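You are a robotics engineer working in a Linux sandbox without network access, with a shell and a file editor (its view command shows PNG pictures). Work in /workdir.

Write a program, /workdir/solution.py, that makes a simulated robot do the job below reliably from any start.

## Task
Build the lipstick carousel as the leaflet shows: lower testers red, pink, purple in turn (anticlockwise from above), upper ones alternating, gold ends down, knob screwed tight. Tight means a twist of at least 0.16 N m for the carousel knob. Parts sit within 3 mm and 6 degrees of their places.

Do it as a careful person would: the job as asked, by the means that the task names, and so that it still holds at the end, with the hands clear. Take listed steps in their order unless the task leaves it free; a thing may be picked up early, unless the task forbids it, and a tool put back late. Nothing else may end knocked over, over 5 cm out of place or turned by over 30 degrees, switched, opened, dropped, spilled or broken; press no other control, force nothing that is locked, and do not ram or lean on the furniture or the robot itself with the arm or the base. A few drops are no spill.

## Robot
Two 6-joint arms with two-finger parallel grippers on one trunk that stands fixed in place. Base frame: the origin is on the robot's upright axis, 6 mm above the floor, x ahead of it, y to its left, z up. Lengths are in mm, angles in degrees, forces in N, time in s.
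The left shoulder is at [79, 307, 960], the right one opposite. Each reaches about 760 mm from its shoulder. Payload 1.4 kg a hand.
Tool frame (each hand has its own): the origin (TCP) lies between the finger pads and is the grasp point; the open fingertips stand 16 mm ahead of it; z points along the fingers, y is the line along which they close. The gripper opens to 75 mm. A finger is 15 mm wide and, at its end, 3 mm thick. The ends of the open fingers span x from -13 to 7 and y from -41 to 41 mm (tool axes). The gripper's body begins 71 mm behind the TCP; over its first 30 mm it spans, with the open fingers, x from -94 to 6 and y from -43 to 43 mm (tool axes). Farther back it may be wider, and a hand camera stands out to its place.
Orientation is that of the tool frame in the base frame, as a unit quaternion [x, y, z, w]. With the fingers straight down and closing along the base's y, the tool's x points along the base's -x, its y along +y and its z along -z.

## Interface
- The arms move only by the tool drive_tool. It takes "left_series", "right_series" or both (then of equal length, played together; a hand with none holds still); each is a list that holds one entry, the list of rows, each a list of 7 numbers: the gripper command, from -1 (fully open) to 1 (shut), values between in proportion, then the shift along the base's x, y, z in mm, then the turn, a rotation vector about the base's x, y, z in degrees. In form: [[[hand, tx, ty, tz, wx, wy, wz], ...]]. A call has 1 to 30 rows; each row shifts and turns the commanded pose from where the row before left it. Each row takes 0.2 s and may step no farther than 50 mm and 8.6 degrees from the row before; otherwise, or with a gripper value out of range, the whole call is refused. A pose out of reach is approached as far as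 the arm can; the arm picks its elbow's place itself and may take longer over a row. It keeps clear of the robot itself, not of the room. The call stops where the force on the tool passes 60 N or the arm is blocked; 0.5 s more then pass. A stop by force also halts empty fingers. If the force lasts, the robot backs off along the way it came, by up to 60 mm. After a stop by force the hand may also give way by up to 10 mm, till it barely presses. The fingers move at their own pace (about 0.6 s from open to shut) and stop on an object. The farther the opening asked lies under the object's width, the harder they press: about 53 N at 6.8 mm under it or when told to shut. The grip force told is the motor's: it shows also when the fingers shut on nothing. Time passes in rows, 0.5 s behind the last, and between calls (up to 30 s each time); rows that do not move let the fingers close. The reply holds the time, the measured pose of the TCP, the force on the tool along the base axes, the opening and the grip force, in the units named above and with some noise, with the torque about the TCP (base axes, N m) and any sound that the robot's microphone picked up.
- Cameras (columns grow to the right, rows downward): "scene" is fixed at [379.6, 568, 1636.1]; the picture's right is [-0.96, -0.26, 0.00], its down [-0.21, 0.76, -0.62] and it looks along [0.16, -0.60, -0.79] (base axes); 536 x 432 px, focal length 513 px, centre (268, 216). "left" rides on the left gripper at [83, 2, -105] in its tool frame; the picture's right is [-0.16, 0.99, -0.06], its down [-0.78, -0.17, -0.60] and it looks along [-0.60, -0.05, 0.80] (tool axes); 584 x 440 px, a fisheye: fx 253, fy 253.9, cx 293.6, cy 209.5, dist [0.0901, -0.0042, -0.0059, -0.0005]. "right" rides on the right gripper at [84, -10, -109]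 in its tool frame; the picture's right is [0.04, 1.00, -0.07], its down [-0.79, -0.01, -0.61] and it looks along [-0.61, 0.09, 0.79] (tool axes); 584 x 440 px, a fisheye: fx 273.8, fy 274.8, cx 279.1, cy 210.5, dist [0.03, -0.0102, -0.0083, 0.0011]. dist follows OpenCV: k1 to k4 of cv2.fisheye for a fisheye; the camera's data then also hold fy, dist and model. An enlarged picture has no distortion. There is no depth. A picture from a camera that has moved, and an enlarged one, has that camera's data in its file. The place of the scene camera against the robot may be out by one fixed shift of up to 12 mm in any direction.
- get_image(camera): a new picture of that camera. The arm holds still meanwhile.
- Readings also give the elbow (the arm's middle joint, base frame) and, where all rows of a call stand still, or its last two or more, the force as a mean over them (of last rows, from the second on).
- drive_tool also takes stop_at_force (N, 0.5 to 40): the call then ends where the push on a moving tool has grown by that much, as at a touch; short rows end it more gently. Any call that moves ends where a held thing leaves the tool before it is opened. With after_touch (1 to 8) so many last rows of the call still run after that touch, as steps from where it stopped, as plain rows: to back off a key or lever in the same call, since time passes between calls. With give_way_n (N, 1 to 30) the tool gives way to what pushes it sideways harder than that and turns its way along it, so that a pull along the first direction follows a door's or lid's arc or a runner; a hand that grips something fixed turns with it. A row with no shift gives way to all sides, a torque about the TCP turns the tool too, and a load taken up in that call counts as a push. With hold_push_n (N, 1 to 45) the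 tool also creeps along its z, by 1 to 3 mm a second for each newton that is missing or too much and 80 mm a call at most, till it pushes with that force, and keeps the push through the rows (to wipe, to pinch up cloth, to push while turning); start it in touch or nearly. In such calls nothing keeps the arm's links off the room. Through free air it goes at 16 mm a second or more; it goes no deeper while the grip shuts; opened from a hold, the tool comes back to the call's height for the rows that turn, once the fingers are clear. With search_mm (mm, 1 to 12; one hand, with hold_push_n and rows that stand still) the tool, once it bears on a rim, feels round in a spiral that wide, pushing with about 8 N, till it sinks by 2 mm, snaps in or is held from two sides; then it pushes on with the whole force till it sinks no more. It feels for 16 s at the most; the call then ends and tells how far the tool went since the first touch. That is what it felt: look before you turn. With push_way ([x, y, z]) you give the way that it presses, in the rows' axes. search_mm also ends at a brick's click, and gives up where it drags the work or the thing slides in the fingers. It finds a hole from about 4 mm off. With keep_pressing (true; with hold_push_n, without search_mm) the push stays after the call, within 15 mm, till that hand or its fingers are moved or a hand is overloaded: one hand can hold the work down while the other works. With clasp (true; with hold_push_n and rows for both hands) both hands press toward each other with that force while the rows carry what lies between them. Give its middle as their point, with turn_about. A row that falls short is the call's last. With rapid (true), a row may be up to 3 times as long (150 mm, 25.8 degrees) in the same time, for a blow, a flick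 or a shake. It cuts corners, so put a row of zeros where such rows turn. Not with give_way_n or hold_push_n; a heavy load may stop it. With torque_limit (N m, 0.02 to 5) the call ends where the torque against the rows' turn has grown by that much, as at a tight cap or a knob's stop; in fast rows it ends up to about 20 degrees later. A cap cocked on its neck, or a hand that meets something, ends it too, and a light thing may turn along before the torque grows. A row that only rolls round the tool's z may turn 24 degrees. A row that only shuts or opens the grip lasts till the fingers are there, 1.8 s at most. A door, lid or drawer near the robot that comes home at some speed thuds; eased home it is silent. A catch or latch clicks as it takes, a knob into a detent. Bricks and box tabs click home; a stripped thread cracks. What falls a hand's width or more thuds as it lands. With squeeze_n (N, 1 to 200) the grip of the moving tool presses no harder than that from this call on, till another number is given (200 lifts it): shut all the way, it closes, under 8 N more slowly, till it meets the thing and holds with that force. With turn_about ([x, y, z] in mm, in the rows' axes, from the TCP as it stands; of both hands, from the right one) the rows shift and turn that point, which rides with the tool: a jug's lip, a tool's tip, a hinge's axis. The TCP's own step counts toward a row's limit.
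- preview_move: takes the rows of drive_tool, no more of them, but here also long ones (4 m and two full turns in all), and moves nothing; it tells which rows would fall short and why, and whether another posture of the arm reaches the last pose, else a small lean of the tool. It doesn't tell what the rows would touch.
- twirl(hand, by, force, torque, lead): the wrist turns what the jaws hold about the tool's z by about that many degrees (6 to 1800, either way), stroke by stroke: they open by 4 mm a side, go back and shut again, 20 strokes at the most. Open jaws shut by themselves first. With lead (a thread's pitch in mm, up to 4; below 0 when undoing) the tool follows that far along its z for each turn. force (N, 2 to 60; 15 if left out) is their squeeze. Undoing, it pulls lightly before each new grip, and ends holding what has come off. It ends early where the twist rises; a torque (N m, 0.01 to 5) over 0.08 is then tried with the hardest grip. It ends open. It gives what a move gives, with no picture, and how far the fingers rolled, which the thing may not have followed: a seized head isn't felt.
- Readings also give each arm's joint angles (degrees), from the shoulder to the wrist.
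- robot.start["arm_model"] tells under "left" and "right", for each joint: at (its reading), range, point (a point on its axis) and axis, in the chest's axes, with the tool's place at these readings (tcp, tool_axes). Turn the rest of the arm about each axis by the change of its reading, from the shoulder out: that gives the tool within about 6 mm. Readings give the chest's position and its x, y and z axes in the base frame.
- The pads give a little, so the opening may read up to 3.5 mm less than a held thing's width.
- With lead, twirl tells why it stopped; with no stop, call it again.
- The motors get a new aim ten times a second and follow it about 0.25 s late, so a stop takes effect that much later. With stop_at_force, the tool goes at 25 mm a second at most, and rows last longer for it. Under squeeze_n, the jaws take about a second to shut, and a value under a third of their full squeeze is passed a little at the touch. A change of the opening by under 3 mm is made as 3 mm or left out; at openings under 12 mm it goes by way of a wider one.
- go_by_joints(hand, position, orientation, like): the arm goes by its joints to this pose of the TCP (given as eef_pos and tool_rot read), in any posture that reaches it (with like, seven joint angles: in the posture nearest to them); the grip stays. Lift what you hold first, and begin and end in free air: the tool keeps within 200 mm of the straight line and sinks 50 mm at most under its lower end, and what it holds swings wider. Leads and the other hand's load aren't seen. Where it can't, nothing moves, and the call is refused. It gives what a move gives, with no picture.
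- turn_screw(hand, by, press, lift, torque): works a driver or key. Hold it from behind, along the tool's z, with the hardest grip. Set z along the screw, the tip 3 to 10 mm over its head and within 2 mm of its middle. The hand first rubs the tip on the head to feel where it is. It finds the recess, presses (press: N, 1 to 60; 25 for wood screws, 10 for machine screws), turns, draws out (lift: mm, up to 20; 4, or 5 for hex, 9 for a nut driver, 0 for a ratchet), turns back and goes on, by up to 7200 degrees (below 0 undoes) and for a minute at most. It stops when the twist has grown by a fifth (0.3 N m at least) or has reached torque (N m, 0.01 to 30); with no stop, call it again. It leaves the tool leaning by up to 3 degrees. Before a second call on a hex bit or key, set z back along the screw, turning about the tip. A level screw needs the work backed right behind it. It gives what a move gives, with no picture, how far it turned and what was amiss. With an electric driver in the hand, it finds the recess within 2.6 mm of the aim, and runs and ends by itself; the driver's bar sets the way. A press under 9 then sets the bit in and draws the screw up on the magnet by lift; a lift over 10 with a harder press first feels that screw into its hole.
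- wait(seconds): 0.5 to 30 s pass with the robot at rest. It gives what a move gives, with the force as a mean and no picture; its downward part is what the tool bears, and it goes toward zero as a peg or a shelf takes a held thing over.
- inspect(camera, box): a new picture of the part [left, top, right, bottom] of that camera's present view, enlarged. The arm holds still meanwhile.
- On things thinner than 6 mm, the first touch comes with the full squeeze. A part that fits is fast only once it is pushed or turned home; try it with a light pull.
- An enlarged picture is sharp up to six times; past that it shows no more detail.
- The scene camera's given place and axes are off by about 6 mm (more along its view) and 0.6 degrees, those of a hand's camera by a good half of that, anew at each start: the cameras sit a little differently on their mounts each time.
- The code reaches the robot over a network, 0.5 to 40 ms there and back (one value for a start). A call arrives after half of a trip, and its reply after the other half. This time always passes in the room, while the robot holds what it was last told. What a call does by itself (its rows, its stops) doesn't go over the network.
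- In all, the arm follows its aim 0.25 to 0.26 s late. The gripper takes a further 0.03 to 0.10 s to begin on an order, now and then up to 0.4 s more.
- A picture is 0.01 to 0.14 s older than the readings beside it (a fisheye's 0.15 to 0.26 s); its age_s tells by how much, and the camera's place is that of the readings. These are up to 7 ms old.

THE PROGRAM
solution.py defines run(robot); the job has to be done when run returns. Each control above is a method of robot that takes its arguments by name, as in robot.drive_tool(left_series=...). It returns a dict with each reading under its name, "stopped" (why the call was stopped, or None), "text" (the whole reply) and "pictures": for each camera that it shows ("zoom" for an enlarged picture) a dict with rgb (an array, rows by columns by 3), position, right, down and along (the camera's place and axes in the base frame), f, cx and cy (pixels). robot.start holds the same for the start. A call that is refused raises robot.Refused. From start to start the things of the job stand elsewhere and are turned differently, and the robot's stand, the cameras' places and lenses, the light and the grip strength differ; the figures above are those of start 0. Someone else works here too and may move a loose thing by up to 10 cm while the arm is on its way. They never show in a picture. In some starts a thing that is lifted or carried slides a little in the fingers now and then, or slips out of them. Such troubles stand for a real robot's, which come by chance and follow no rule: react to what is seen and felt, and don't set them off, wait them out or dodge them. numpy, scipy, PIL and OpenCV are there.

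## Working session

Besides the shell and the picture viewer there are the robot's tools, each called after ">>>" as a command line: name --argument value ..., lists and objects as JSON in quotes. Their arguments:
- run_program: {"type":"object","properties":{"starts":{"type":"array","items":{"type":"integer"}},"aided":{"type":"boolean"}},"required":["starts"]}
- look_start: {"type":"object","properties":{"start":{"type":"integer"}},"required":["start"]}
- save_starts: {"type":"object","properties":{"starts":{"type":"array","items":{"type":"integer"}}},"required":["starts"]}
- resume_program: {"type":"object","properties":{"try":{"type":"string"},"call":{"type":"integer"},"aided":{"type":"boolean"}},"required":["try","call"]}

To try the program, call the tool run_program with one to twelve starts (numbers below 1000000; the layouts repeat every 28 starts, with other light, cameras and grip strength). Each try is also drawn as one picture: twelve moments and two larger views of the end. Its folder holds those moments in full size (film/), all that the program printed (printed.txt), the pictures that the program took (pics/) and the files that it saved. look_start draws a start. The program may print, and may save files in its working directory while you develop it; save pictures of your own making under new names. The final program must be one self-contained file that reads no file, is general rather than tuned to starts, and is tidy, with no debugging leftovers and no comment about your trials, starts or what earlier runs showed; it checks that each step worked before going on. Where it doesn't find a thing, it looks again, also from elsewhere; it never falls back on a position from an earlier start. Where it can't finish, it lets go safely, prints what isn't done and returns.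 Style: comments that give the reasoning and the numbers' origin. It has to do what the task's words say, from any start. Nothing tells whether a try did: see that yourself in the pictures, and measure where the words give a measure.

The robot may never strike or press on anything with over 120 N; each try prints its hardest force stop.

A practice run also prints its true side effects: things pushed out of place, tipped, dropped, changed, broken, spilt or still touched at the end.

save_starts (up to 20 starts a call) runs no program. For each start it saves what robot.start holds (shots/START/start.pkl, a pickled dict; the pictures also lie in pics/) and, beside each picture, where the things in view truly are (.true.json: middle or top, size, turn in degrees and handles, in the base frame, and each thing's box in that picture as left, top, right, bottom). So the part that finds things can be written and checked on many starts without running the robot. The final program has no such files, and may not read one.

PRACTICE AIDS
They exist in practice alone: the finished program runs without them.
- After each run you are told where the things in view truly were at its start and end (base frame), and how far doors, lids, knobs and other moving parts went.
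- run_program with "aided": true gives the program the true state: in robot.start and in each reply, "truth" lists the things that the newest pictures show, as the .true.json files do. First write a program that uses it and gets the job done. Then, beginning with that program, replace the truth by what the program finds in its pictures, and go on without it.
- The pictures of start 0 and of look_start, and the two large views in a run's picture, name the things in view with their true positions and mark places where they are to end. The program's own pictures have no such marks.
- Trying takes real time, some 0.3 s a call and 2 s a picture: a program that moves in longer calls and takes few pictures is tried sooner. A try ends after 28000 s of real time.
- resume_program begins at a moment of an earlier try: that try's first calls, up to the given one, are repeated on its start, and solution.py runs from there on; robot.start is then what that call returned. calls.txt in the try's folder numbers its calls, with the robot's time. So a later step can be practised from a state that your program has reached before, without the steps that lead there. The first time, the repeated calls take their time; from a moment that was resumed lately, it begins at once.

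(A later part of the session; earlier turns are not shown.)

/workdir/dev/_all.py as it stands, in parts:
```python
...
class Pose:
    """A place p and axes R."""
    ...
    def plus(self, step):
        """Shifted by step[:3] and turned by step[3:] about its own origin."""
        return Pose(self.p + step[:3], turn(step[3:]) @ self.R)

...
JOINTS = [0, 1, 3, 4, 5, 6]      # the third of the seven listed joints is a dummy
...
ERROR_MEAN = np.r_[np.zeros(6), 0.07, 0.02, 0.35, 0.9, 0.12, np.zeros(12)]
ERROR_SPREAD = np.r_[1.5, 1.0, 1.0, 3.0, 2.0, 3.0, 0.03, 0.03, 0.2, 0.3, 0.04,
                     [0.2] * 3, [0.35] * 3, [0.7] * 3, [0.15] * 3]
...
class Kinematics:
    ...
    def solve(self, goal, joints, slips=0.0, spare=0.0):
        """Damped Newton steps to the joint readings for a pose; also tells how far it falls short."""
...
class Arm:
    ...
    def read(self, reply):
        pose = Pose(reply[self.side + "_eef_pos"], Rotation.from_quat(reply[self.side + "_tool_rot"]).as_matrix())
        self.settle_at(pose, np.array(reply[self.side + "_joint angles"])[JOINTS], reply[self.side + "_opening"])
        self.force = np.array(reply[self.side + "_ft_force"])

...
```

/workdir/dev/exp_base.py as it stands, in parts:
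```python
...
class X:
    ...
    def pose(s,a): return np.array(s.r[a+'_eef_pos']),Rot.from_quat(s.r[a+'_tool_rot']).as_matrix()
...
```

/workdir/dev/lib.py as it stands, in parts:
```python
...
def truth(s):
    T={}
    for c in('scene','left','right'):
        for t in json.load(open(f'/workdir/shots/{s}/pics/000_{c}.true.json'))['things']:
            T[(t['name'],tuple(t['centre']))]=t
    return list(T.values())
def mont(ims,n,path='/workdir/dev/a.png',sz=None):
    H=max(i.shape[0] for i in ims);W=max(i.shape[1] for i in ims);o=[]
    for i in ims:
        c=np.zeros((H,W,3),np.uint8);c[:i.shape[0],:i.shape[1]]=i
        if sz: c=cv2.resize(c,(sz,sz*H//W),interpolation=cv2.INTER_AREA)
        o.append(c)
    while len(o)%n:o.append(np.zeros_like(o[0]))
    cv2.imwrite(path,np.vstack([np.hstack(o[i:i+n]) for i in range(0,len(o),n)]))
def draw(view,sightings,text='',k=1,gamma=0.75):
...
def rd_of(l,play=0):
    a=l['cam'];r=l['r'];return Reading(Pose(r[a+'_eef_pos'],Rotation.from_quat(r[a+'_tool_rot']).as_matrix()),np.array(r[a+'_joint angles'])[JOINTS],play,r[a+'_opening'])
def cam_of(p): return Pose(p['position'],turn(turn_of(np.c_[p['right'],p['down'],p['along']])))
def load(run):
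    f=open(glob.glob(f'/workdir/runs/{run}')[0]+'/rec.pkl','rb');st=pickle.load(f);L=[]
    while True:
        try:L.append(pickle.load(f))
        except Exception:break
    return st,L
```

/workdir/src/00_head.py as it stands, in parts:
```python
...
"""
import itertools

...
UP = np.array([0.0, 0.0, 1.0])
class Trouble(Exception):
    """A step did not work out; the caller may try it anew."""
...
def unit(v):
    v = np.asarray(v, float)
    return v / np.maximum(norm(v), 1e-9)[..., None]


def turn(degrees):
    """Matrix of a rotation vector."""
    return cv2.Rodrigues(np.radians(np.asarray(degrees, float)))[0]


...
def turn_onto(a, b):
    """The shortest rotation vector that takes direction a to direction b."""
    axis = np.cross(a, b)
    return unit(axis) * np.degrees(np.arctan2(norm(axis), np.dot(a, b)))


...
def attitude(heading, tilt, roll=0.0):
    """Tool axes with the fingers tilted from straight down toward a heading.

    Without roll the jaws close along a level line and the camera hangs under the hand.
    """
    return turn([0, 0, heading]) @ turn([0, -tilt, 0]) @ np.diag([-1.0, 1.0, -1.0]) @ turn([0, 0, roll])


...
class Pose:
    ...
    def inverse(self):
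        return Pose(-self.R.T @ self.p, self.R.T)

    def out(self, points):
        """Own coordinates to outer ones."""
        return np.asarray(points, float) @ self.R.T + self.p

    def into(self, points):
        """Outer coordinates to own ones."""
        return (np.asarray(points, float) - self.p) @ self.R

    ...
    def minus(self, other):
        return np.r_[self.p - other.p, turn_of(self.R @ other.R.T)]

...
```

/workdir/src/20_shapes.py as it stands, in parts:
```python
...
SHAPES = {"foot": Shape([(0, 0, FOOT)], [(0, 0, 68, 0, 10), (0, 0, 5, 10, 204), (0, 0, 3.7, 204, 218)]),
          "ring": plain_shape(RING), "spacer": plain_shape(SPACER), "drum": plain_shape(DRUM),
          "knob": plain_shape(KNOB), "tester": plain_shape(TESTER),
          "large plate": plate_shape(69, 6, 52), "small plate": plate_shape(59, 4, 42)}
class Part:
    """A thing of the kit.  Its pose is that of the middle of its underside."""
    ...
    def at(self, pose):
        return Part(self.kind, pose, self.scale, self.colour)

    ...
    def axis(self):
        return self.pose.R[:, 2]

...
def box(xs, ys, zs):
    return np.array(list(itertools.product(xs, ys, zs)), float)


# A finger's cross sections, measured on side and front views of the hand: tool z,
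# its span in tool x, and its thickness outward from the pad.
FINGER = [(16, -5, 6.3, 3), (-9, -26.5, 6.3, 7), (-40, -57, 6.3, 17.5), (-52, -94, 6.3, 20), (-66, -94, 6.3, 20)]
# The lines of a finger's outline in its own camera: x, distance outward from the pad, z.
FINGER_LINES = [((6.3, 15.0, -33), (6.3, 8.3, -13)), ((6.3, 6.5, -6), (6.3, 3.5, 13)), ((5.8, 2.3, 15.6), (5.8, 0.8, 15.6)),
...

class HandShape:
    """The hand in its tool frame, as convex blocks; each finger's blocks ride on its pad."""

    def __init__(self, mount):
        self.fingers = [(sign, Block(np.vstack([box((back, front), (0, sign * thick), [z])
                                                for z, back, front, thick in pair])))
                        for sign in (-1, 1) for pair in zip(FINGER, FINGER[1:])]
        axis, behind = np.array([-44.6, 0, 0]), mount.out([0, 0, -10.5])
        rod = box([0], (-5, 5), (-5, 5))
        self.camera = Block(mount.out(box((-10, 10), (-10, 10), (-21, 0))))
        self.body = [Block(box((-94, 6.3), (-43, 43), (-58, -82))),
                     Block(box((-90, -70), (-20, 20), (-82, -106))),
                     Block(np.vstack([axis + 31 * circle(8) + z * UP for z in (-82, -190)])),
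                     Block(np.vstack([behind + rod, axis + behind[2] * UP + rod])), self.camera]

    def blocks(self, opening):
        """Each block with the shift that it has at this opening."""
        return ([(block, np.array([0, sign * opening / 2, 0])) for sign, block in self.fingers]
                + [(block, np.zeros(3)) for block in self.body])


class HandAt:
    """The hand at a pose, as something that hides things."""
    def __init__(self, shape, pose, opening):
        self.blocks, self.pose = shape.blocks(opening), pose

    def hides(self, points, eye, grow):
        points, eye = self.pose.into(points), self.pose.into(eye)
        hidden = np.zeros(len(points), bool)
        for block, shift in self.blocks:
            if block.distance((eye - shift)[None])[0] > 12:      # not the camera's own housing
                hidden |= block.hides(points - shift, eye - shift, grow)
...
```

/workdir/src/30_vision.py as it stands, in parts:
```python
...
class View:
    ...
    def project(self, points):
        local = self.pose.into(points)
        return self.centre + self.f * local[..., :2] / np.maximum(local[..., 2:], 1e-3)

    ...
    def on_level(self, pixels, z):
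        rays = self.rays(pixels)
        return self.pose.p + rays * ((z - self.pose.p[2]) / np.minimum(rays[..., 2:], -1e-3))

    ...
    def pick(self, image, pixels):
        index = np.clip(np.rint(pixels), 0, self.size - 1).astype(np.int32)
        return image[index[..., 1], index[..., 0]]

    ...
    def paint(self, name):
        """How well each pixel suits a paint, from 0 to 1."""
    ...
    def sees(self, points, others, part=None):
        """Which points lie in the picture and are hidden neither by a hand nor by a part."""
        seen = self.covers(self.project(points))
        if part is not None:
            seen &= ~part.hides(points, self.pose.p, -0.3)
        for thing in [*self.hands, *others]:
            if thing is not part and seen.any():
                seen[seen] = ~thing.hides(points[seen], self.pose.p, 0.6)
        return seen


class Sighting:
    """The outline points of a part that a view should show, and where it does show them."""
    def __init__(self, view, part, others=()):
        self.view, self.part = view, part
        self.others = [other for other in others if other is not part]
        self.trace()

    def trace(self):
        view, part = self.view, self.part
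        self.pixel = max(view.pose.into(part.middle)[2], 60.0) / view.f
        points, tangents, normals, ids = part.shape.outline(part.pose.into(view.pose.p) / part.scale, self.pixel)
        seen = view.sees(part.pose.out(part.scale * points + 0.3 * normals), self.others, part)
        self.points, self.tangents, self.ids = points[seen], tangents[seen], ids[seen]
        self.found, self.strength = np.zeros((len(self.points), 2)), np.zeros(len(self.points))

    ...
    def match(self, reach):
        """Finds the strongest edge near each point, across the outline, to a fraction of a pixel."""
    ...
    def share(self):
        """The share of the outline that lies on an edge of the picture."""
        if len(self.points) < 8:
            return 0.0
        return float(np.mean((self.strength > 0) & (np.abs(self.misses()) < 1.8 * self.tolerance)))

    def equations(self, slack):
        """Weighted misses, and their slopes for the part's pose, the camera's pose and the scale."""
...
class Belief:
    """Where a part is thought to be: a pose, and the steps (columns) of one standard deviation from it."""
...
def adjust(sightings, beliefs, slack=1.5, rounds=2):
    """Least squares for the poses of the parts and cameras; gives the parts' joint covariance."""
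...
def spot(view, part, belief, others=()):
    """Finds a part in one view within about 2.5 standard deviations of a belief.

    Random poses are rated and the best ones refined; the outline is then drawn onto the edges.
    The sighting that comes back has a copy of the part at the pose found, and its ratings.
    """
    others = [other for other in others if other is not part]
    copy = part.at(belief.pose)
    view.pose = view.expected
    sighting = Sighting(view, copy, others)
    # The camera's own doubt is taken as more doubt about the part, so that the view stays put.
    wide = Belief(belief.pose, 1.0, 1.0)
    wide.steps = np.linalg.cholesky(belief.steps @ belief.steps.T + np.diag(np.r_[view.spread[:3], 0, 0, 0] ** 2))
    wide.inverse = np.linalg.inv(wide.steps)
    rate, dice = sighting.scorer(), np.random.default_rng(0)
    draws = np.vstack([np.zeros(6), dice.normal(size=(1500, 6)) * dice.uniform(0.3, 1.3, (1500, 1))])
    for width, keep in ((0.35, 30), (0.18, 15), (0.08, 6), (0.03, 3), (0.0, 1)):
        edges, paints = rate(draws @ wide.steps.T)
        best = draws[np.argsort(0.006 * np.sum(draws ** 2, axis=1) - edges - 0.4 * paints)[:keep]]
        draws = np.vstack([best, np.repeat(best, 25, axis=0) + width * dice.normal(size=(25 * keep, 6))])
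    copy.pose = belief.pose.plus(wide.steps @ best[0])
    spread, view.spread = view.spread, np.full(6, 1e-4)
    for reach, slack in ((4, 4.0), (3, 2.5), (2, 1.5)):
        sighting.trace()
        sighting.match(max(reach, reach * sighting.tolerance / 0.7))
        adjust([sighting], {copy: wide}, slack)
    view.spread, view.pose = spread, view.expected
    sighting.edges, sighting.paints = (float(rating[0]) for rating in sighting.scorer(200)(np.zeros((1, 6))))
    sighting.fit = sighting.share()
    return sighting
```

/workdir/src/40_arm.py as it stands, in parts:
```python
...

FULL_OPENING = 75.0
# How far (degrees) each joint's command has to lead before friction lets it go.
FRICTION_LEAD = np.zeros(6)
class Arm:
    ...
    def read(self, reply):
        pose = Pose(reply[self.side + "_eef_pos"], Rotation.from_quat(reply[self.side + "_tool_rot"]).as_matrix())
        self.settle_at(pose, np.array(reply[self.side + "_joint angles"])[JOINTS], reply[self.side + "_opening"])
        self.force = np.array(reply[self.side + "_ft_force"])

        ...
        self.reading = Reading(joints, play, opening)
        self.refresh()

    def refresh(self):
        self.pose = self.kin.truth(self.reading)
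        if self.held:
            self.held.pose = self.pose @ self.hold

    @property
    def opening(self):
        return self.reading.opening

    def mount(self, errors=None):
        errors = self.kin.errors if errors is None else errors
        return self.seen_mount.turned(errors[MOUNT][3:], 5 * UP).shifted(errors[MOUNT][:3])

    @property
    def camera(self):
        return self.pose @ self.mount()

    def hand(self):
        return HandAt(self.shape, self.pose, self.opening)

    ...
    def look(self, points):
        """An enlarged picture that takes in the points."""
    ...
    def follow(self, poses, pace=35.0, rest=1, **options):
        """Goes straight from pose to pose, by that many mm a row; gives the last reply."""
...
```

>>> run_program --starts '[28,29]' --aided true

```text
start 28: the program ran to its end; ended at 123 s after 97 calls; force stops 0; side effects: none; picture: runs/009_start28/film.png
truly, at the start (base frame, mm): carousel foot middle [533.0, -36.0, 845.0], turned -87.0 degrees; thrust ring middle [674.0, -44.0, 739.0], turned -90.0 degrees; thrust ring middle [703.0, 241.0, 739.0], turned -109.0 degrees; large carousel plate middle [478.0, 149.0, 753.0], turned -77.0 degrees; spacer tube middle [457.0, 265.0, 760.0], turned -95.0 degrees; small carousel plate middle [627.0, 168.0, 753.0], turned -82.0 degrees; sign drum middle [635.0, -180.0, 758.0], turned -122.0 degrees; red lipstick tester middle [410.0, -289.0, 774.0], turned 86.0 degrees; pink lipstick tester middle [466.0, -258.0, 774.0], turned -71.0 degrees; purple lipstick tester middle [441.0, -164.0, 774.0], turned 49.0 degrees; red lipstick tester middle [487.0, -175.0, 774.0], turned -133.0 degrees; pink lipstick tester middle [431.0, -205.0,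 774.0], turned -39.0 degrees; purple lipstick tester middle [445.0, -342.0, 774.0], turned -148.0 degrees; orange lipstick tester middle [476.0, -217.0, 774.0], turned -49.0 degrees; brown lipstick tester middle [420.0, -247.0, 774.0], turned 110.0 degrees; orange lipstick tester middle [399.0, -330.0, 774.0], turned 44.0 degrees
truly, at the end (base frame, mm): carousel foot middle [533.0, -36.0, 845.0], turned -87.0 degrees; thrust ring middle [674.0, -44.0, 739.0], turned -90.0 degrees; thrust ring middle [703.0, 241.0, 739.0], turned -109.0 degrees; large carousel plate middle [478.0, 149.0, 753.0], turned -77.0 degrees; spacer tube middle [457.0, 265.0, 760.0], turned -95.0 degrees; small carousel plate middle [627.0, 168.0, 753.0], turned -82.0 degrees; sign drum middle [635.0, -180.0, 758.0], turned -122.0 degrees; red lipstick tester middle [410.0, -289.0, 774.0], turned 86.0 degrees; pink lipstick tester middle [466.0, -258.0, 774.0], turned -71.0 degrees; purple lipstick tester middle [441.0, -164.0, 774.0], turned 49.0 degrees; red lipstick tester middle [487.0, -175.0, 774.0], turned -133.0 degrees; pink lipstick tester middle [431.0, -205.0, 774.0], turned -39.0 degrees; purple lipstick tester middle [445.0, -342.0, 774.0], turned -148.0 degrees; orange lipstick tester middle [476.0, -217.0, 774.0], turned -49.0 degrees; brown lipstick tester middle [420.0, -247.0, 774.0], turned 110.0 degrees; orange lipstick tester middle [399.0, -330.0, 774.0], turned 44.0 degrees
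calls 97 real 90 cpu 1 clock 122.6

start 29: the program ran to its end; ended at 114 s after 43 calls; force stops 0; side effects: none; picture: runs/009_start29/film.png
truly, at the start (base frame, mm): carousel foot middle [523.0, 62.0, 860.0], turned -107.0 degrees; thrust ring middle [721.0, 48.0, 754.0], turned -93.0 degrees; thrust ring middle [529.0, 408.0, 754.0], turned -77.0 degrees; large carousel plate middle [601.0, 278.0, 768.0], turned -86.0 degrees; spacer tube middle [490.0, 386.0, 775.0], turned -63.0 degrees; small carousel plate middle [414.0, 221.0, 768.0], turned -90.0 degrees; sign drum middle [607.0, -80.0, 773.0], turned -83.0 degrees; red lipstick tester middle [511.0, -261.0, 789.0], turned 73.0 degrees; pink lipstick tester middle [520.0, -198.0, 789.0], turned -168.0 degrees; purple lipstick tester middle [430.0, -161.0, 789.0], turned -174.0 degrees; red lipstick tester middle [466.0, -132.0, 789.0], turned -132.0 degrees; pink lipstick tester middle [457.0, -195.0, 789.0], turned -146.0 degrees; purple lipstick tester middle [574.0, -265.0, 789.0], turned 109.0 degrees; orange lipstick tester middle [493.0, -165.0, 789.0], turned 58.0 degrees; brown lipstick tester middle [484.0, -228.0, 789.0], turned -40.0 degrees; orange lipstick tester middle [538.0, -294.0, 789.0], turned 70.0 degrees
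truly, at the end (base frame, mm): carousel foot middle [523.0, 62.0, 860.0], turned -107.0 degrees; thrust ring middle [721.0, 48.0, 754.0], turned -93.0 degrees; thrust ring middle [529.0, 408.0, 754.0], turned -77.0 degrees; large carousel plate middle [601.0, 278.0, 768.0], turned -86.0 degrees; spacer tube middle [490.0, 386.0, 775.0], turned -63.0 degrees; small carousel plate middle [414.0, 221.0, 768.0], turned -90.0 degrees; sign drum middle [607.0, -80.0, 773.0], turned -83.0 degrees; red lipstick tester middle [511.0, -261.0, 789.0], turned 73.0 degrees; pink lipstick tester middle [520.0, -198.0, 789.0], turned -168.0 degrees; purple lipstick tester middle [430.0, -161.0, 789.0], turned -174.0 degrees; red lipstick tester middle [466.0, -132.0, 789.0], turned -132.0 degrees; pink lipstick tester middle [457.0, -195.0, 789.0], turned -146.0 degrees; purple lipstick tester middle [574.0, -265.0, 789.0], turned 109.0 degrees; orange lipstick tester middle [493.0, -165.0, 789.0], turned 58.0 degrees; brown lipstick tester middle [484.0, -228.0, 789.0], turned -40.0 degrees; orange lipstick tester middle [538.0, -294.0, 789.0], turned 70.0 degrees
calls 43 real 83 cpu 0 clock 114.4
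```

```bash
cd /workdir/dev && cat > t8.py <<'E'
from lib import *
def series(run,side='right'):
    st,L=load(run);K=Kinematics(st,side);c=K.tool;D=[]
    for n,k,r in L:
        if side+'_series' not in k: continue
        for row in k[side+'_series'][0]: c=c.plus(np.array(row[1:]))
        p=Pose(r[side+'_eef_pos'],Rotation.from_quat(r[side+'_tool_rot']).as_matrix())
        q1=K.solve(p,np.array(r[side+'_joint angles'])[JOINTS])[0];qc1=K.solve(c,q1)[0]
        D.append(np.r_[q1,qc1,p.p,c.p,r[side+'_ft_force']])
    return np.array(D)
def plot(curves,W=1500,H=130):
    o=[]
    for cs in curves:
        im=np.full((H,W,3),255,np.uint8);lo=min(c.min() for c in cs);hi=max(c.max() for c in cs)
        for c,col in zip(cs,[(0,0,255),(255,0,0),(0,150,0)]):
            P=np.c_[np.linspace(50,W-5,len(c)),H-5-(c-lo)/(hi-lo+1e-9)*(H-10)].astype(np.int32);cv2.polylines(im,[P],False,col,1,cv2.LINE_AA)
        cv2.putText(im,'%.2f'%(hi-lo),(2,20),0,.5,(0,0,0));im[-1]=0;o.append(im)
    cv2.imwrite('a.png',np.vstack(o))
if __name__=='__main__':
    D=series('009_start28')
    plot([(D[:66,j],D[:66,6+j]) for j in range(4)]+[(D[:66,j],D[:66,3+j]) for j in (12,14)],1000,120)
    print((D[-32:,6:12]-D[-32:,:6]).T)
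    D=series('009_start29')[-42:]
    for k in range(3):
        d=D[14*k:14*k+14];print((d[:,6:12]-d[:,:6]).mean(0),(d[:,6:12]-d[:,:6]).std(0),(d[:,15:18]-d[:,12:15]).mean(0),(d[:,15:18]-d[:,12:15]).std(0))
E
python t8.py
```

```text
[[ 0.22  0.14  0.27  0.26 -0.21 -0.07 -0.12 -0.07  0.24  0.25  0.21  0.05 -0.26 -0.14 -0.22 -0.11  0.46  0.28  0.23  0.19 -0.21 -0.03 -0.16 -0.13  0.26  0.3
   0.23  0.17 -0.13 -0.16 -0.09 -0.21]
 [-0.48 -0.19 -0.31 -0.27  0.27  0.22  0.07 -0.08 -0.53 -0.41 -0.52 -0.59  0.05  0.39  0.25  0.29 -0.44 -0.59 -0.32 -0.53  0.11  0.37  0.31  0.23 -0.32 -0.42
  -0.35 -0.44  0.15  0.42  0.51  0.51]
 [-0.25 -0.47 -0.32 -0.56  0.45  0.37  0.45  0.75 -0.18 -0.36 -0.02 -0.02  0.14  0.08  0.5   0.19 -0.2  -0.05 -0.49 -0.1   0.49  0.06  0.19  0.26 -0.44 -0.34
  -0.16 -0.26  0.31  0.29 -0.03  0.26]
 [-0.    0.37  0.25  0.46 -0.33 -0.45 -0.38 -0.68  0.32  0.38  0.16  0.08 -0.46 -0.23 -0.5  -0.25  0.36  0.1   0.44  0.11 -0.72 -0.19 -0.26 -0.24  0.36  0.48
   0.13  0.32 -0.32 -0.36 -0.13 -0.43]
 [ 0.13  0.29  0.4   0.39 -0.07  0.04 -0.15 -0.12  0.36  0.37  0.35  0.23 -0.26 -0.01 -0.22 -0.03  0.34  0.4   0.37  0.33 -0.23 -0.08 -0.18 -0.15  0.38  0.31
   0.25  0.32 -0.16 -0.08 -0.02 -0.1 ]
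 [ 0.17  0.25  0.34  0.32 -0.19 -0.1  -0.18 -0.15  0.33  0.32  0.3   0.19 -0.26 -0.14 -0.25 -0.23  0.3   0.35  0.31  0.28 -0.24 -0.13 -0.21 -0.2   0.34  0.4
   0.36  0.27 -0.18 -0.26 -0.22 -0.3 ]]
[ 0.05 -0.08 -0.01 -0.15  0.04  0.11] [0.09 0.07 0.17 0.2  0.1  0.08] [0.6  0.38 1.14] [0.51 0.66 0.54]
[ 0.14  0.04 -0.16 -0.07  0.06  0.27] [0.06 0.06 0.1  0.17 0.11 0.06] [1.   1.22 0.93] [0.41 0.47 0.69]
[ 0.13  0.05 -0.15  0.09  0.07  0.25] [0.12 0.06 0.09 0.11 0.18 0.1 ] [0.45 1.1  0.32] [0.49 0.69 0.6 ]
```

View /workdir/dev/a.png

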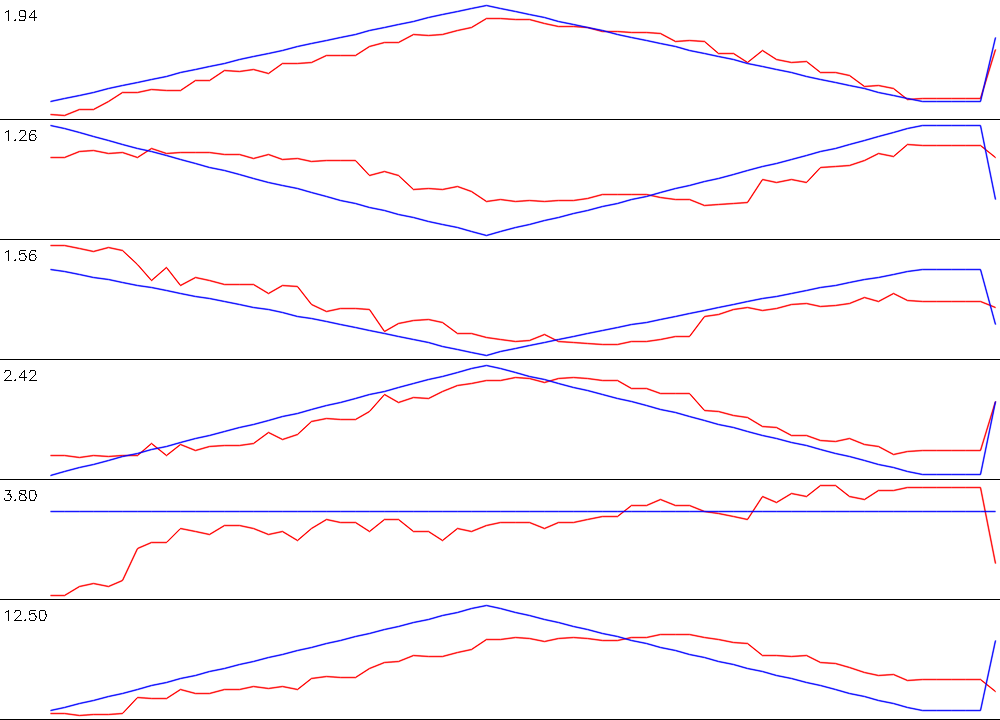

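```bash
cd /workdir && python - <<'E'
s=open('src/20_shapes.py').read()
a=s.index("# The lines of a finger's outline");b=s.index("class HandShape")
s=s[:a]+'''

class OpenFingers:
    """The outline of the wide open fingers in their own camera; it tells how that camera sits."""

    # Each line's ends: tool x, distance outward from the pad, tool z.
    LINES = [((6.3, 15.0, -33), (6.3, 8.3, -13)), ((6.3, 6.5, -6), (6.3, 3.5, 13)),
             ((5.8, 2.3, 15.6), (5.8, 0.8, 15.6)), ((4, 0, 16), (-4, 0, 16)), ((-7, 0, 13.5), (-22, 0, -4))]
    solids, height = np.zeros((0, 5)), 0.0

    def __init__(self):
        ends = np.array([[(x, sign * (FULL_OPENING / 2 + out), z) for x, out, z in line]
                         for line in self.LINES for sign in (-1, 1)])
        shares = np.linspace(0, 1, 8)[:, None, None]
        self.points = (ends[:, 0] + shares * (ends[:, 1] - ends[:, 0])).reshape(-1, 3)
        self.tangents = np.tile(unit(ends[:, 1] - ends[:, 0]), (len(shares), 1))
        self.skin = box([6.3], (-40, 40), range(-30, 11, 5))
        self.skin_normals = np.tile([1.0, 0, 0], (len(self.skin), 1))
        self.skin_paints = np.full(len(self.skin), "black")

    def outline(self, eye, pixel):
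        return self.points, self.tangents, 0 * self.points, np.arange(len(self.points))


SHAPES["fingers"] = OpenFingers()


'''+s[b:]
s=s.replace("# A finger's cross sections","FULL_OPENING = 75.0\n# A finger's cross sections")
s=s.replace('''        self.blocks, self.pose = shape.blocks(opening), pose

    def hides(self, points, eye, grow):
        points, eye = self.pose.into(points), self.pose.into(eye)
        hidden = np.zeros(len(points), bool)
''','''        self.blocks, self.pose = shape.blocks(opening), pose
        self.middle, self.reach = pose.out([-10, 0, -90]), 125.0

    def hides(self, points, eye, grow):
        points, eye = self.pose.into(points), self.pose.into(eye)
        hidden = np.zeros(len(points), bool)
''')
s=s.replace('''    @property
    def lean(self):''','''    @property
    def reach(self):
        """The radius of a ball about the middle that holds it all."""
        return np.hypot(self.radius, self.height / 2)

    @property
    def lean(self):''')
s=s.replace("solids, height = np.zeros((0, 5)), 0.0","solids, radius, height = np.zeros((0, 5)), 50.0, 0.0")
open('src/20_shapes.py','w').write(s)
s=open('src/30_vision.py').read()
s=s.replace('''        for thing in [*self.hands, *others]:
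            if thing is not part and seen.any():
                seen[seen] = ~thing.hides(points[seen], self.pose.p, 0.6)
        return seen
''','''        sights = unit(points - self.pose.p)
        for thing in [*self.hands, *others]:
            way = thing.middle - self.pose.p
            near = seen & (way @ way - (sights @ way) ** 2 < (thing.reach + 1) ** 2)
            if thing is not part and near.any():
                seen[near] = ~thing.hides(points[near], self.pose.p, 0.6)
        return seen
''')
open('src/30_vision.py','w').write(s)
s=open('src/40_arm.py').read()
s=s.replace("FULL_OPENING = 75.0\n","")
open('src/40_arm.py','w').write(s)
E
cat > src/50_calib.py <<'E'
# --------------------------------------------------------------------------
# Calibration: the fingers tell how a camera sits, the parts how an arm errs
# --------------------------------------------------------------------------

def balance_colours(arm, views, table):
    """The counter is grey, and fills most of the patch before the robot."""
    patch = box(range(430, 730, 15), range(-350, 351, 15), [table])
    shades = np.vstack([view.pick(view.rgb, view.project(patch[view.sees(patch, ())])) for view in views]) + 1.0
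    arm.gains[:] = 1 / np.median(shades / shades.mean(axis=1, keepdims=True), axis=0)


def find_mount(arm, views):
    """Sets the camera's place on the hand by where the open fingers show in its pictures."""
    fingers = Part("fingers", Pose([0, 0, 0]), 1.0)
    belief = Belief(fingers.pose, 2.5, 2.5, 0.3, 0.3)       # the brief's error of a hand camera's place
    sightings = []
    for view in views:
        own = copy.copy(view)
        own.expected, own.hands, own.spread = arm.given_mount, [], np.full(6, 0.01)
        sightings.append(spot(own, fingers, belief))
    fingers.pose = Pose(np.median([sighting.part.pose.p for sighting in sightings], axis=0))
    for reach in (3, 2, 2):
        for sighting in sightings:
            sighting.part = fingers
            sighting.match(reach)
        adjust(sightings, {fingers: belief})
    arm.seen_mount = fingers.pose.inverse() @ arm.given_mount
    arm.shape = HandShape(arm.seen_mount)
    return sightings


def calibrate(bench, sightings, slack):
    """One least-squares step for both arms' errors, the kit's scale, the counter's height and all poses."""
    parts = list({id(s.part): s.part for s in sightings}.values())
    views = list({id(s.view): s.view for s in sightings}.values())
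    count = len(ERROR_MEAN)
    scale, table, first = 2 * count, 2 * count + 1, 2 * count + 2
    index = {id(thing): first + 6 * i + np.arange(6) for i, thing in enumerate(parts + views)}
    index.update({id(arm): count * i + np.arange(count) for i, arm in enumerate(bench.arms)})
    H = np.zeros((first + 6 * len(parts + views),) * 2)
    g = np.zeros(len(H))

    def add(columns, slopes, misses):
        H[np.ix_(columns, columns)] += slopes.T @ slopes
        g[columns] += slopes.T @ misses

    # The trunk may lean by half a degree against the counter, which moves both arms' seats alike.
    lean = np.array([np.concatenate([np.r_[np.zeros(count - 6), np.radians(np.cross(axis, [0, arm.kin.shoulder[1], 0])),
                                           axis] for arm in bench.arms]) for axis in 0.5 * np.eye(3)[:2]])
    root = np.linalg.inv(np.linalg.cholesky(np.diag(np.tile(ERROR_SPREAD, 2) ** 2) + lean.T @ lean))
    add(np.arange(2 * count), root, root @ np.concatenate([arm.kin.errors - ERROR_MEAN for arm in bench.arms]))
    add([scale], np.array([[20.0]]), np.array([20 * (bench.scale - 1)]))
    for part in parts:
        # All stand on the counter; the testers stand on the rack's floor, with some play.
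        racked = part.kind == "tester"
        rest = Pose(np.r_[part.pose.p[:2], bench.table + racked * RACK_FLOOR * bench.scale],
                    turn(turn_onto(part.axis, UP)) @ part.pose.R)
        root = Belief(rest, 100, *((1.0, 1.0) if racked else (0.15, 0.03)), spin_of(part, 30)).inverse
        add(np.r_[index[id(part)], table], np.c_[root, -root[:, 2]], root @ part.pose.minus(rest))
    for view in views:
        arm = view.arm
        poses = [arm.kin.truth(view.reading, errors) @ arm.mount(errors)
                 for errors in arm.kin.errors + 0.01 * np.eye(count + 1, count, -1)]
        slopes = np.array([pose.minus(poses[0]) / 0.01 for pose in poses[1:]]).T
        off = view.pose.minus(poses[0]) / view.spread
        weight = 1 / np.sqrt(1 + off @ off / (12 * slack ** 2))
        add(np.r_[index[id(view)], index[id(arm)]], weight * np.c_[np.eye(6), -slopes] / view.spread[:, None],
            weight * off)
    for sighting in sightings:
        misses, by_part, by_view, by_scale = sighting.equations(slack)
        add(np.r_[index[id(sighting.part)], index[id(sighting.view)], scale], np.c_[by_part, by_view, by_scale], misses)

    step = -np.linalg.solve(H, g)
    bench.scale += step[scale]
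    bench.table += step[table]
    for arm in bench.arms:
        arm.kin.errors = arm.kin.errors + step[index[id(arm)]]
        arm.refresh()
    for thing in parts + views:
        thing.pose = thing.pose.plus(step[index[id(thing)]])
    for part in bench.parts:
        part.scale = bench.scale


def spin_of(part, degrees):
    """Only a plate shows how it is turned about its axis."""
    return degrees if len(part.shape.cups) else 0.0


E
cat > src/60_bench.py <<'E'
# --------------------------------------------------------------------------
# The bench: what stands where
# --------------------------------------------------------------------------

RACK_FLOOR = 4.0
# Lookout posts (x, y outward, z, heading inward, tilt).  Near the middle they clear the
# post on a counter of ordinary height; together they vary every joint, for the calibration.
LOOKOUTS = [(300, 330, 1040, 25, 15), (400, 150, 1030, 30, 15), (400, 90, 1030, 0, 22), (450, 130, 1030, 15, 40),
            (450, 240, 1030, -20, 22), (450, 400, 1000, 10, 20), (520, 380, 950, 50, 25), (560, 320, 930, 70, 32),
            (590, 310, 930, 25, 28)]


class Bench:
    def __init__(self, robot):
        self.arms = self.left, self.right = Arm(robot, "left"), Arm(robot, "right")
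        self.left.other, self.right.other = self.right, self.left
        self.parts = []
        self.scale, self.table = 1.0, 740.0     # first guesses; both are measured in the survey

    def tour(self):
        views = []
        for arm in self.arms:
            for x, y, z, heading, tilt in LOOKOUTS:
                arm.follow([Pose([x, arm.sign * y, z], attitude(-arm.sign * heading, tilt))], rest=2)
                views.append(arm.look(arm.camera.out([[-0.9, -0.25, 1], [0.9, -0.25, 1]])))
            arm.follow([Pose([300, arm.sign * 400, 1000], attitude(0, 15))])
        return views

    def place_views(self, views):
        for view in views:
            arm = view.arm
            tool = arm.kin.truth(view.reading)
            view.expected = view.pose = tool @ arm.mount()
            view.hands[0] = HandAt(arm.shape, tool, view.reading.opening)

    def fit_arms(self, views, sightings):
        """Calibrates on sightings that each still have their own copy of the part."""
        for sighting in sightings:
            sighting.part = sighting.original
        for slack in (300, 30, 6, 3, 2, 1.5):
            if slack < 5:
                for sighting in sightings:
                    sighting.trace()
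                    sighting.match(slack)
            calibrate(self, sightings, slack)
        self.nuisance = np.array([v.pose.minus(v.arm.kin.truth(v.reading) @ v.arm.mount()) for v in views])
        self.shares = [s.share() for s in sightings]
        self.place_views(views)

    def find_foot(self, views):
        """The foot is by far the thickest maroon patch; seen from all sides, it calibrates the arms."""
        places = []
        for view in views:
            depth = cv2.distanceTransform(cv2.medianBlur(np.uint8(view.paint("maroon") > 0.5), 9), cv2.DIST_L2, 3)
            _, thickness, _, pixel = cv2.minMaxLoc(depth)
            place = view.on_level(pixel, self.table)
            if thickness * view.pose.into(place)[2] / view.f > 25:
                places.append(place)
        if len(places) < 4:
            raise Trouble("the carousel's foot is not to be seen")
        self.foot = Part("foot", Pose(np.median(places, axis=0)), self.scale)
        self.parts.append(self.foot)
        for shift, angle in ((14, 2.5), (4, 0.8), (1.5, 0.3)):
            sightings = [spot(view, self.foot, Belief(self.foot.pose, shift, shift, angle, angle, view.expected.p))
                         for view in views]
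            print(np.array([s.edges for s in sightings]))
            least = 0.85 * np.median([sighting.edges for sighting in sightings])
            self.fit_arms(views, [sighting for sighting in sightings if sighting.edges > least])
        return sightings


E
python - <<'E'
s=open('/workdir/src/30_vision.py').read()
s=s.replace("    copy = part.at(belief.pose)","    twin = part.at(belief.pose)").replace("    sighting = Sighting(view, copy, others)\n","    sighting = Sighting(view, twin, others)\n    sighting.original = part\n").replace("    copy.pose = belief","    twin.pose = belief").replace("{copy: wide}","{twin: wide}")
s=s.replace("        self.view, self.part = view, part\n","        self.view, self.part, self.original = view, part, part\n")
open('/workdir/src/30_vision.py','w').write(s)
s=open('/workdir/src/00_head.py').read()
s=s.replace("import itertools","import copy\nimport itertools")
open('/workdir/src/00_head.py','w').write(s)
E
cd dev; cat >> lib.py <<'E'
def survey_views(run,n=None):
    "rebuild the views of a recorded run"
    st,L=load(run)
    class R: start=st
    rb=R();B=Bench(rb);V=[]
    for name,k,r in L:
        if name=='inspect':
            if k['camera']=='scene': continue
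            rb.inspect=lambda **k:r;a=getattr(B,k['camera']);V.append(a.look(a.camera.out([[0,0,1]])))
            if len(V)==n:break
        else:
            for a in B.arms:a.read(r)
    return st,B,V
E
cat > t9.py <<'E'
from lib import *
o=[]
for s in map(int,sys.argv[1:]):
    t0=time.time();st,B,V=survey_views(f'008_start{s}')
    for a in B.arms:
        v=[x for x in V if x.arm is a];balance_colours(a,v,B.table);ss=find_mount(a,v)
        print(a.side,a.gains,ss[0].part.pose.minus(Pose([0,0,0])),np.array([x.share() for x in ss]))
        print('  ',np.nanmedian(np.array([np.where(x.strength>0,x.misses(),np.nan) for x in ss]).reshape(-1,10),0)*ss[0].pixel)
    t1=time.time();ss=B.find_foot(V);T=st['truth'][0]
    print(s,'scale %.4f true %.4f'%(B.scale,T['size'][2]/217.6),'table %.1f'%B.table,T['foot_top_z'][0],B.foot.pose.p,T['centre'],'t',round(t1-t0),round(time.time()-t1))
    for a in B.arms: print(a.kin.errors)
    print(B.nuisance.std(0),np.array(B.shares))
    o+=[draw(x.view,[spot(x.view,B.foot,Belief(B.foot.pose,.5,.5))]) for x in ss[9:]]
mont(o[:9],3,sz=480)
E
python t9.py 29 54
```

```text
left [1.08 1.   0.93] [-1.48 -1.68 -4.9   0.05 -0.79 -0.24] [0.95 0.95 0.97 0.96 0.97 0.97 0.89 0.79 0.95]
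   [-0.35  0.39  0.35 -0.4  -0.07  0.13  0.05 -0.09  0.06 -0.05]
right [1.01 1.02 0.98] [-1.64  1.85 -2.6   0.19 -0.24 -0.23] [0.85 0.85 0.84 0.85 0.86 0.85 0.86 0.79 0.86]
   [-0.26  0.33  0.42 -0.26 -0.04  0.06  0.07 -0.07  0.   -0.02]
[0.81 0.68 0.74 0.82 0.72 0.65 0.7  0.88 0.74 0.91 0.86 0.78 0.8  0.97 0.83 0.85 0.92 0.91]
[0.76 0.69 0.72 0.8  0.74 0.74 0.71 0.86 0.75 0.92 0.81 0.77 0.78 0.97 0.83 0.85 0.94 0.91]
[0.76 0.69 0.73 0.81 0.76 0.72 0.71 0.86 0.72 0.93 0.84 0.77 0.79 0.97 0.83 0.85 0.94 0.91]
29 scale 1.0036 true 1.0156 table 754.7 749.0 [517.63  54.65 754.71] [523.0, 62.0, 860.0] t 2 5
[ 2.08 -0.32  0.31 -0.81  2.24 -2.11  0.06  0.02  0.25  0.86  0.11 -0.01 -0.01  0.01  0.09 -0.53  0.05 -0.06 -0.03 -1.35 -0.3  -0.99 -0.02]
[-1.03  0.36  0.09  2.53 -0.73 -2.54  0.05  0.02  0.32  0.9   0.14  0.06  0.03 -0.03 -0.21 -0.21 -0.1   0.06  0.03  1.35 -0.18 -1.14 -0.01]
[0.23 0.33 0.08 0.02 0.02 0.03] [0.83 0.83 0.85 0.83 0.84 0.72 0.84 0.81 0.8  1.   0.89 0.83 0.84 0.89 0.98 0.95 1.   0.67]
left [0.99 1.01 1.01] [ 3.13 -3.11  1.9  -0.07 -0.41  0.06] [0.85 0.86 0.9  0.89 0.86 0.89 0.86 0.85 0.88]
   [-0.16  0.36  0.43 -0.26 -0.06  0.05  0.08 -0.05 -0.03 -0.02]
right [0.99 1.   1.01] [-0.95 -3.33  0.81  0.06 -0.22  0.27] [0.81 0.82 0.78 0.76 0.8  0.78 0.8  0.84 0.8 ]
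   [-0.18  0.14  0.55 -0.48 -0.05  0.07  0.13 -0.08 -0.02  0.02]
[0.85 0.79 0.8  0.86 0.83 0.84 0.65 0.72 0.79 0.75 0.74 0.77 0.78 0.69 0.76 0.8  0.68 0.82]
[0.92 0.78 0.81 0.83 0.83 0.84 0.75 0.7  0.75 0.96 0.75 0.79 0.77 0.73 0.76 0.77 0.73 0.81]
[0.91 0.78 0.81 0.84 0.84 0.84 0.75 0.69 0.77 0.95 0.75 0.79 0.77 0.73 0.76 0.76 0.74 0.8 ]
54 scale 0.9418 true 0.9559 table 734.5 732.0 [562.56  24.01 734.45] [560.0, 28.0, 836.0] t 2 6
[ 0.74  0.02  0.51 -2.07  0.82  1.84  0.05  0.02  0.32  0.75  0.12 -0.04 -0.04  0.01 -0.05 -0.21  0.07 -0.02 -0.01 -0.99 -0.18 -0.86 -0.01]
[-0.07  0.08  0.27 -0.78  0.56 -2.7   0.04  0.02  0.33  0.89  0.14  0.05  0.01 -0.02  0.13 -0.29 -0.05  0.02  0.01  0.99 -0.18 -0.99 -0.  ]
[0.21 0.29 0.07 0.02 0.01 0.03] [0.78 0.84 0.86 0.81 0.84 0.85 0.72 0.73 0.82 1.   0.85 0.8  0.87 0.95 0.95 0.96 0.86 0.88]
```

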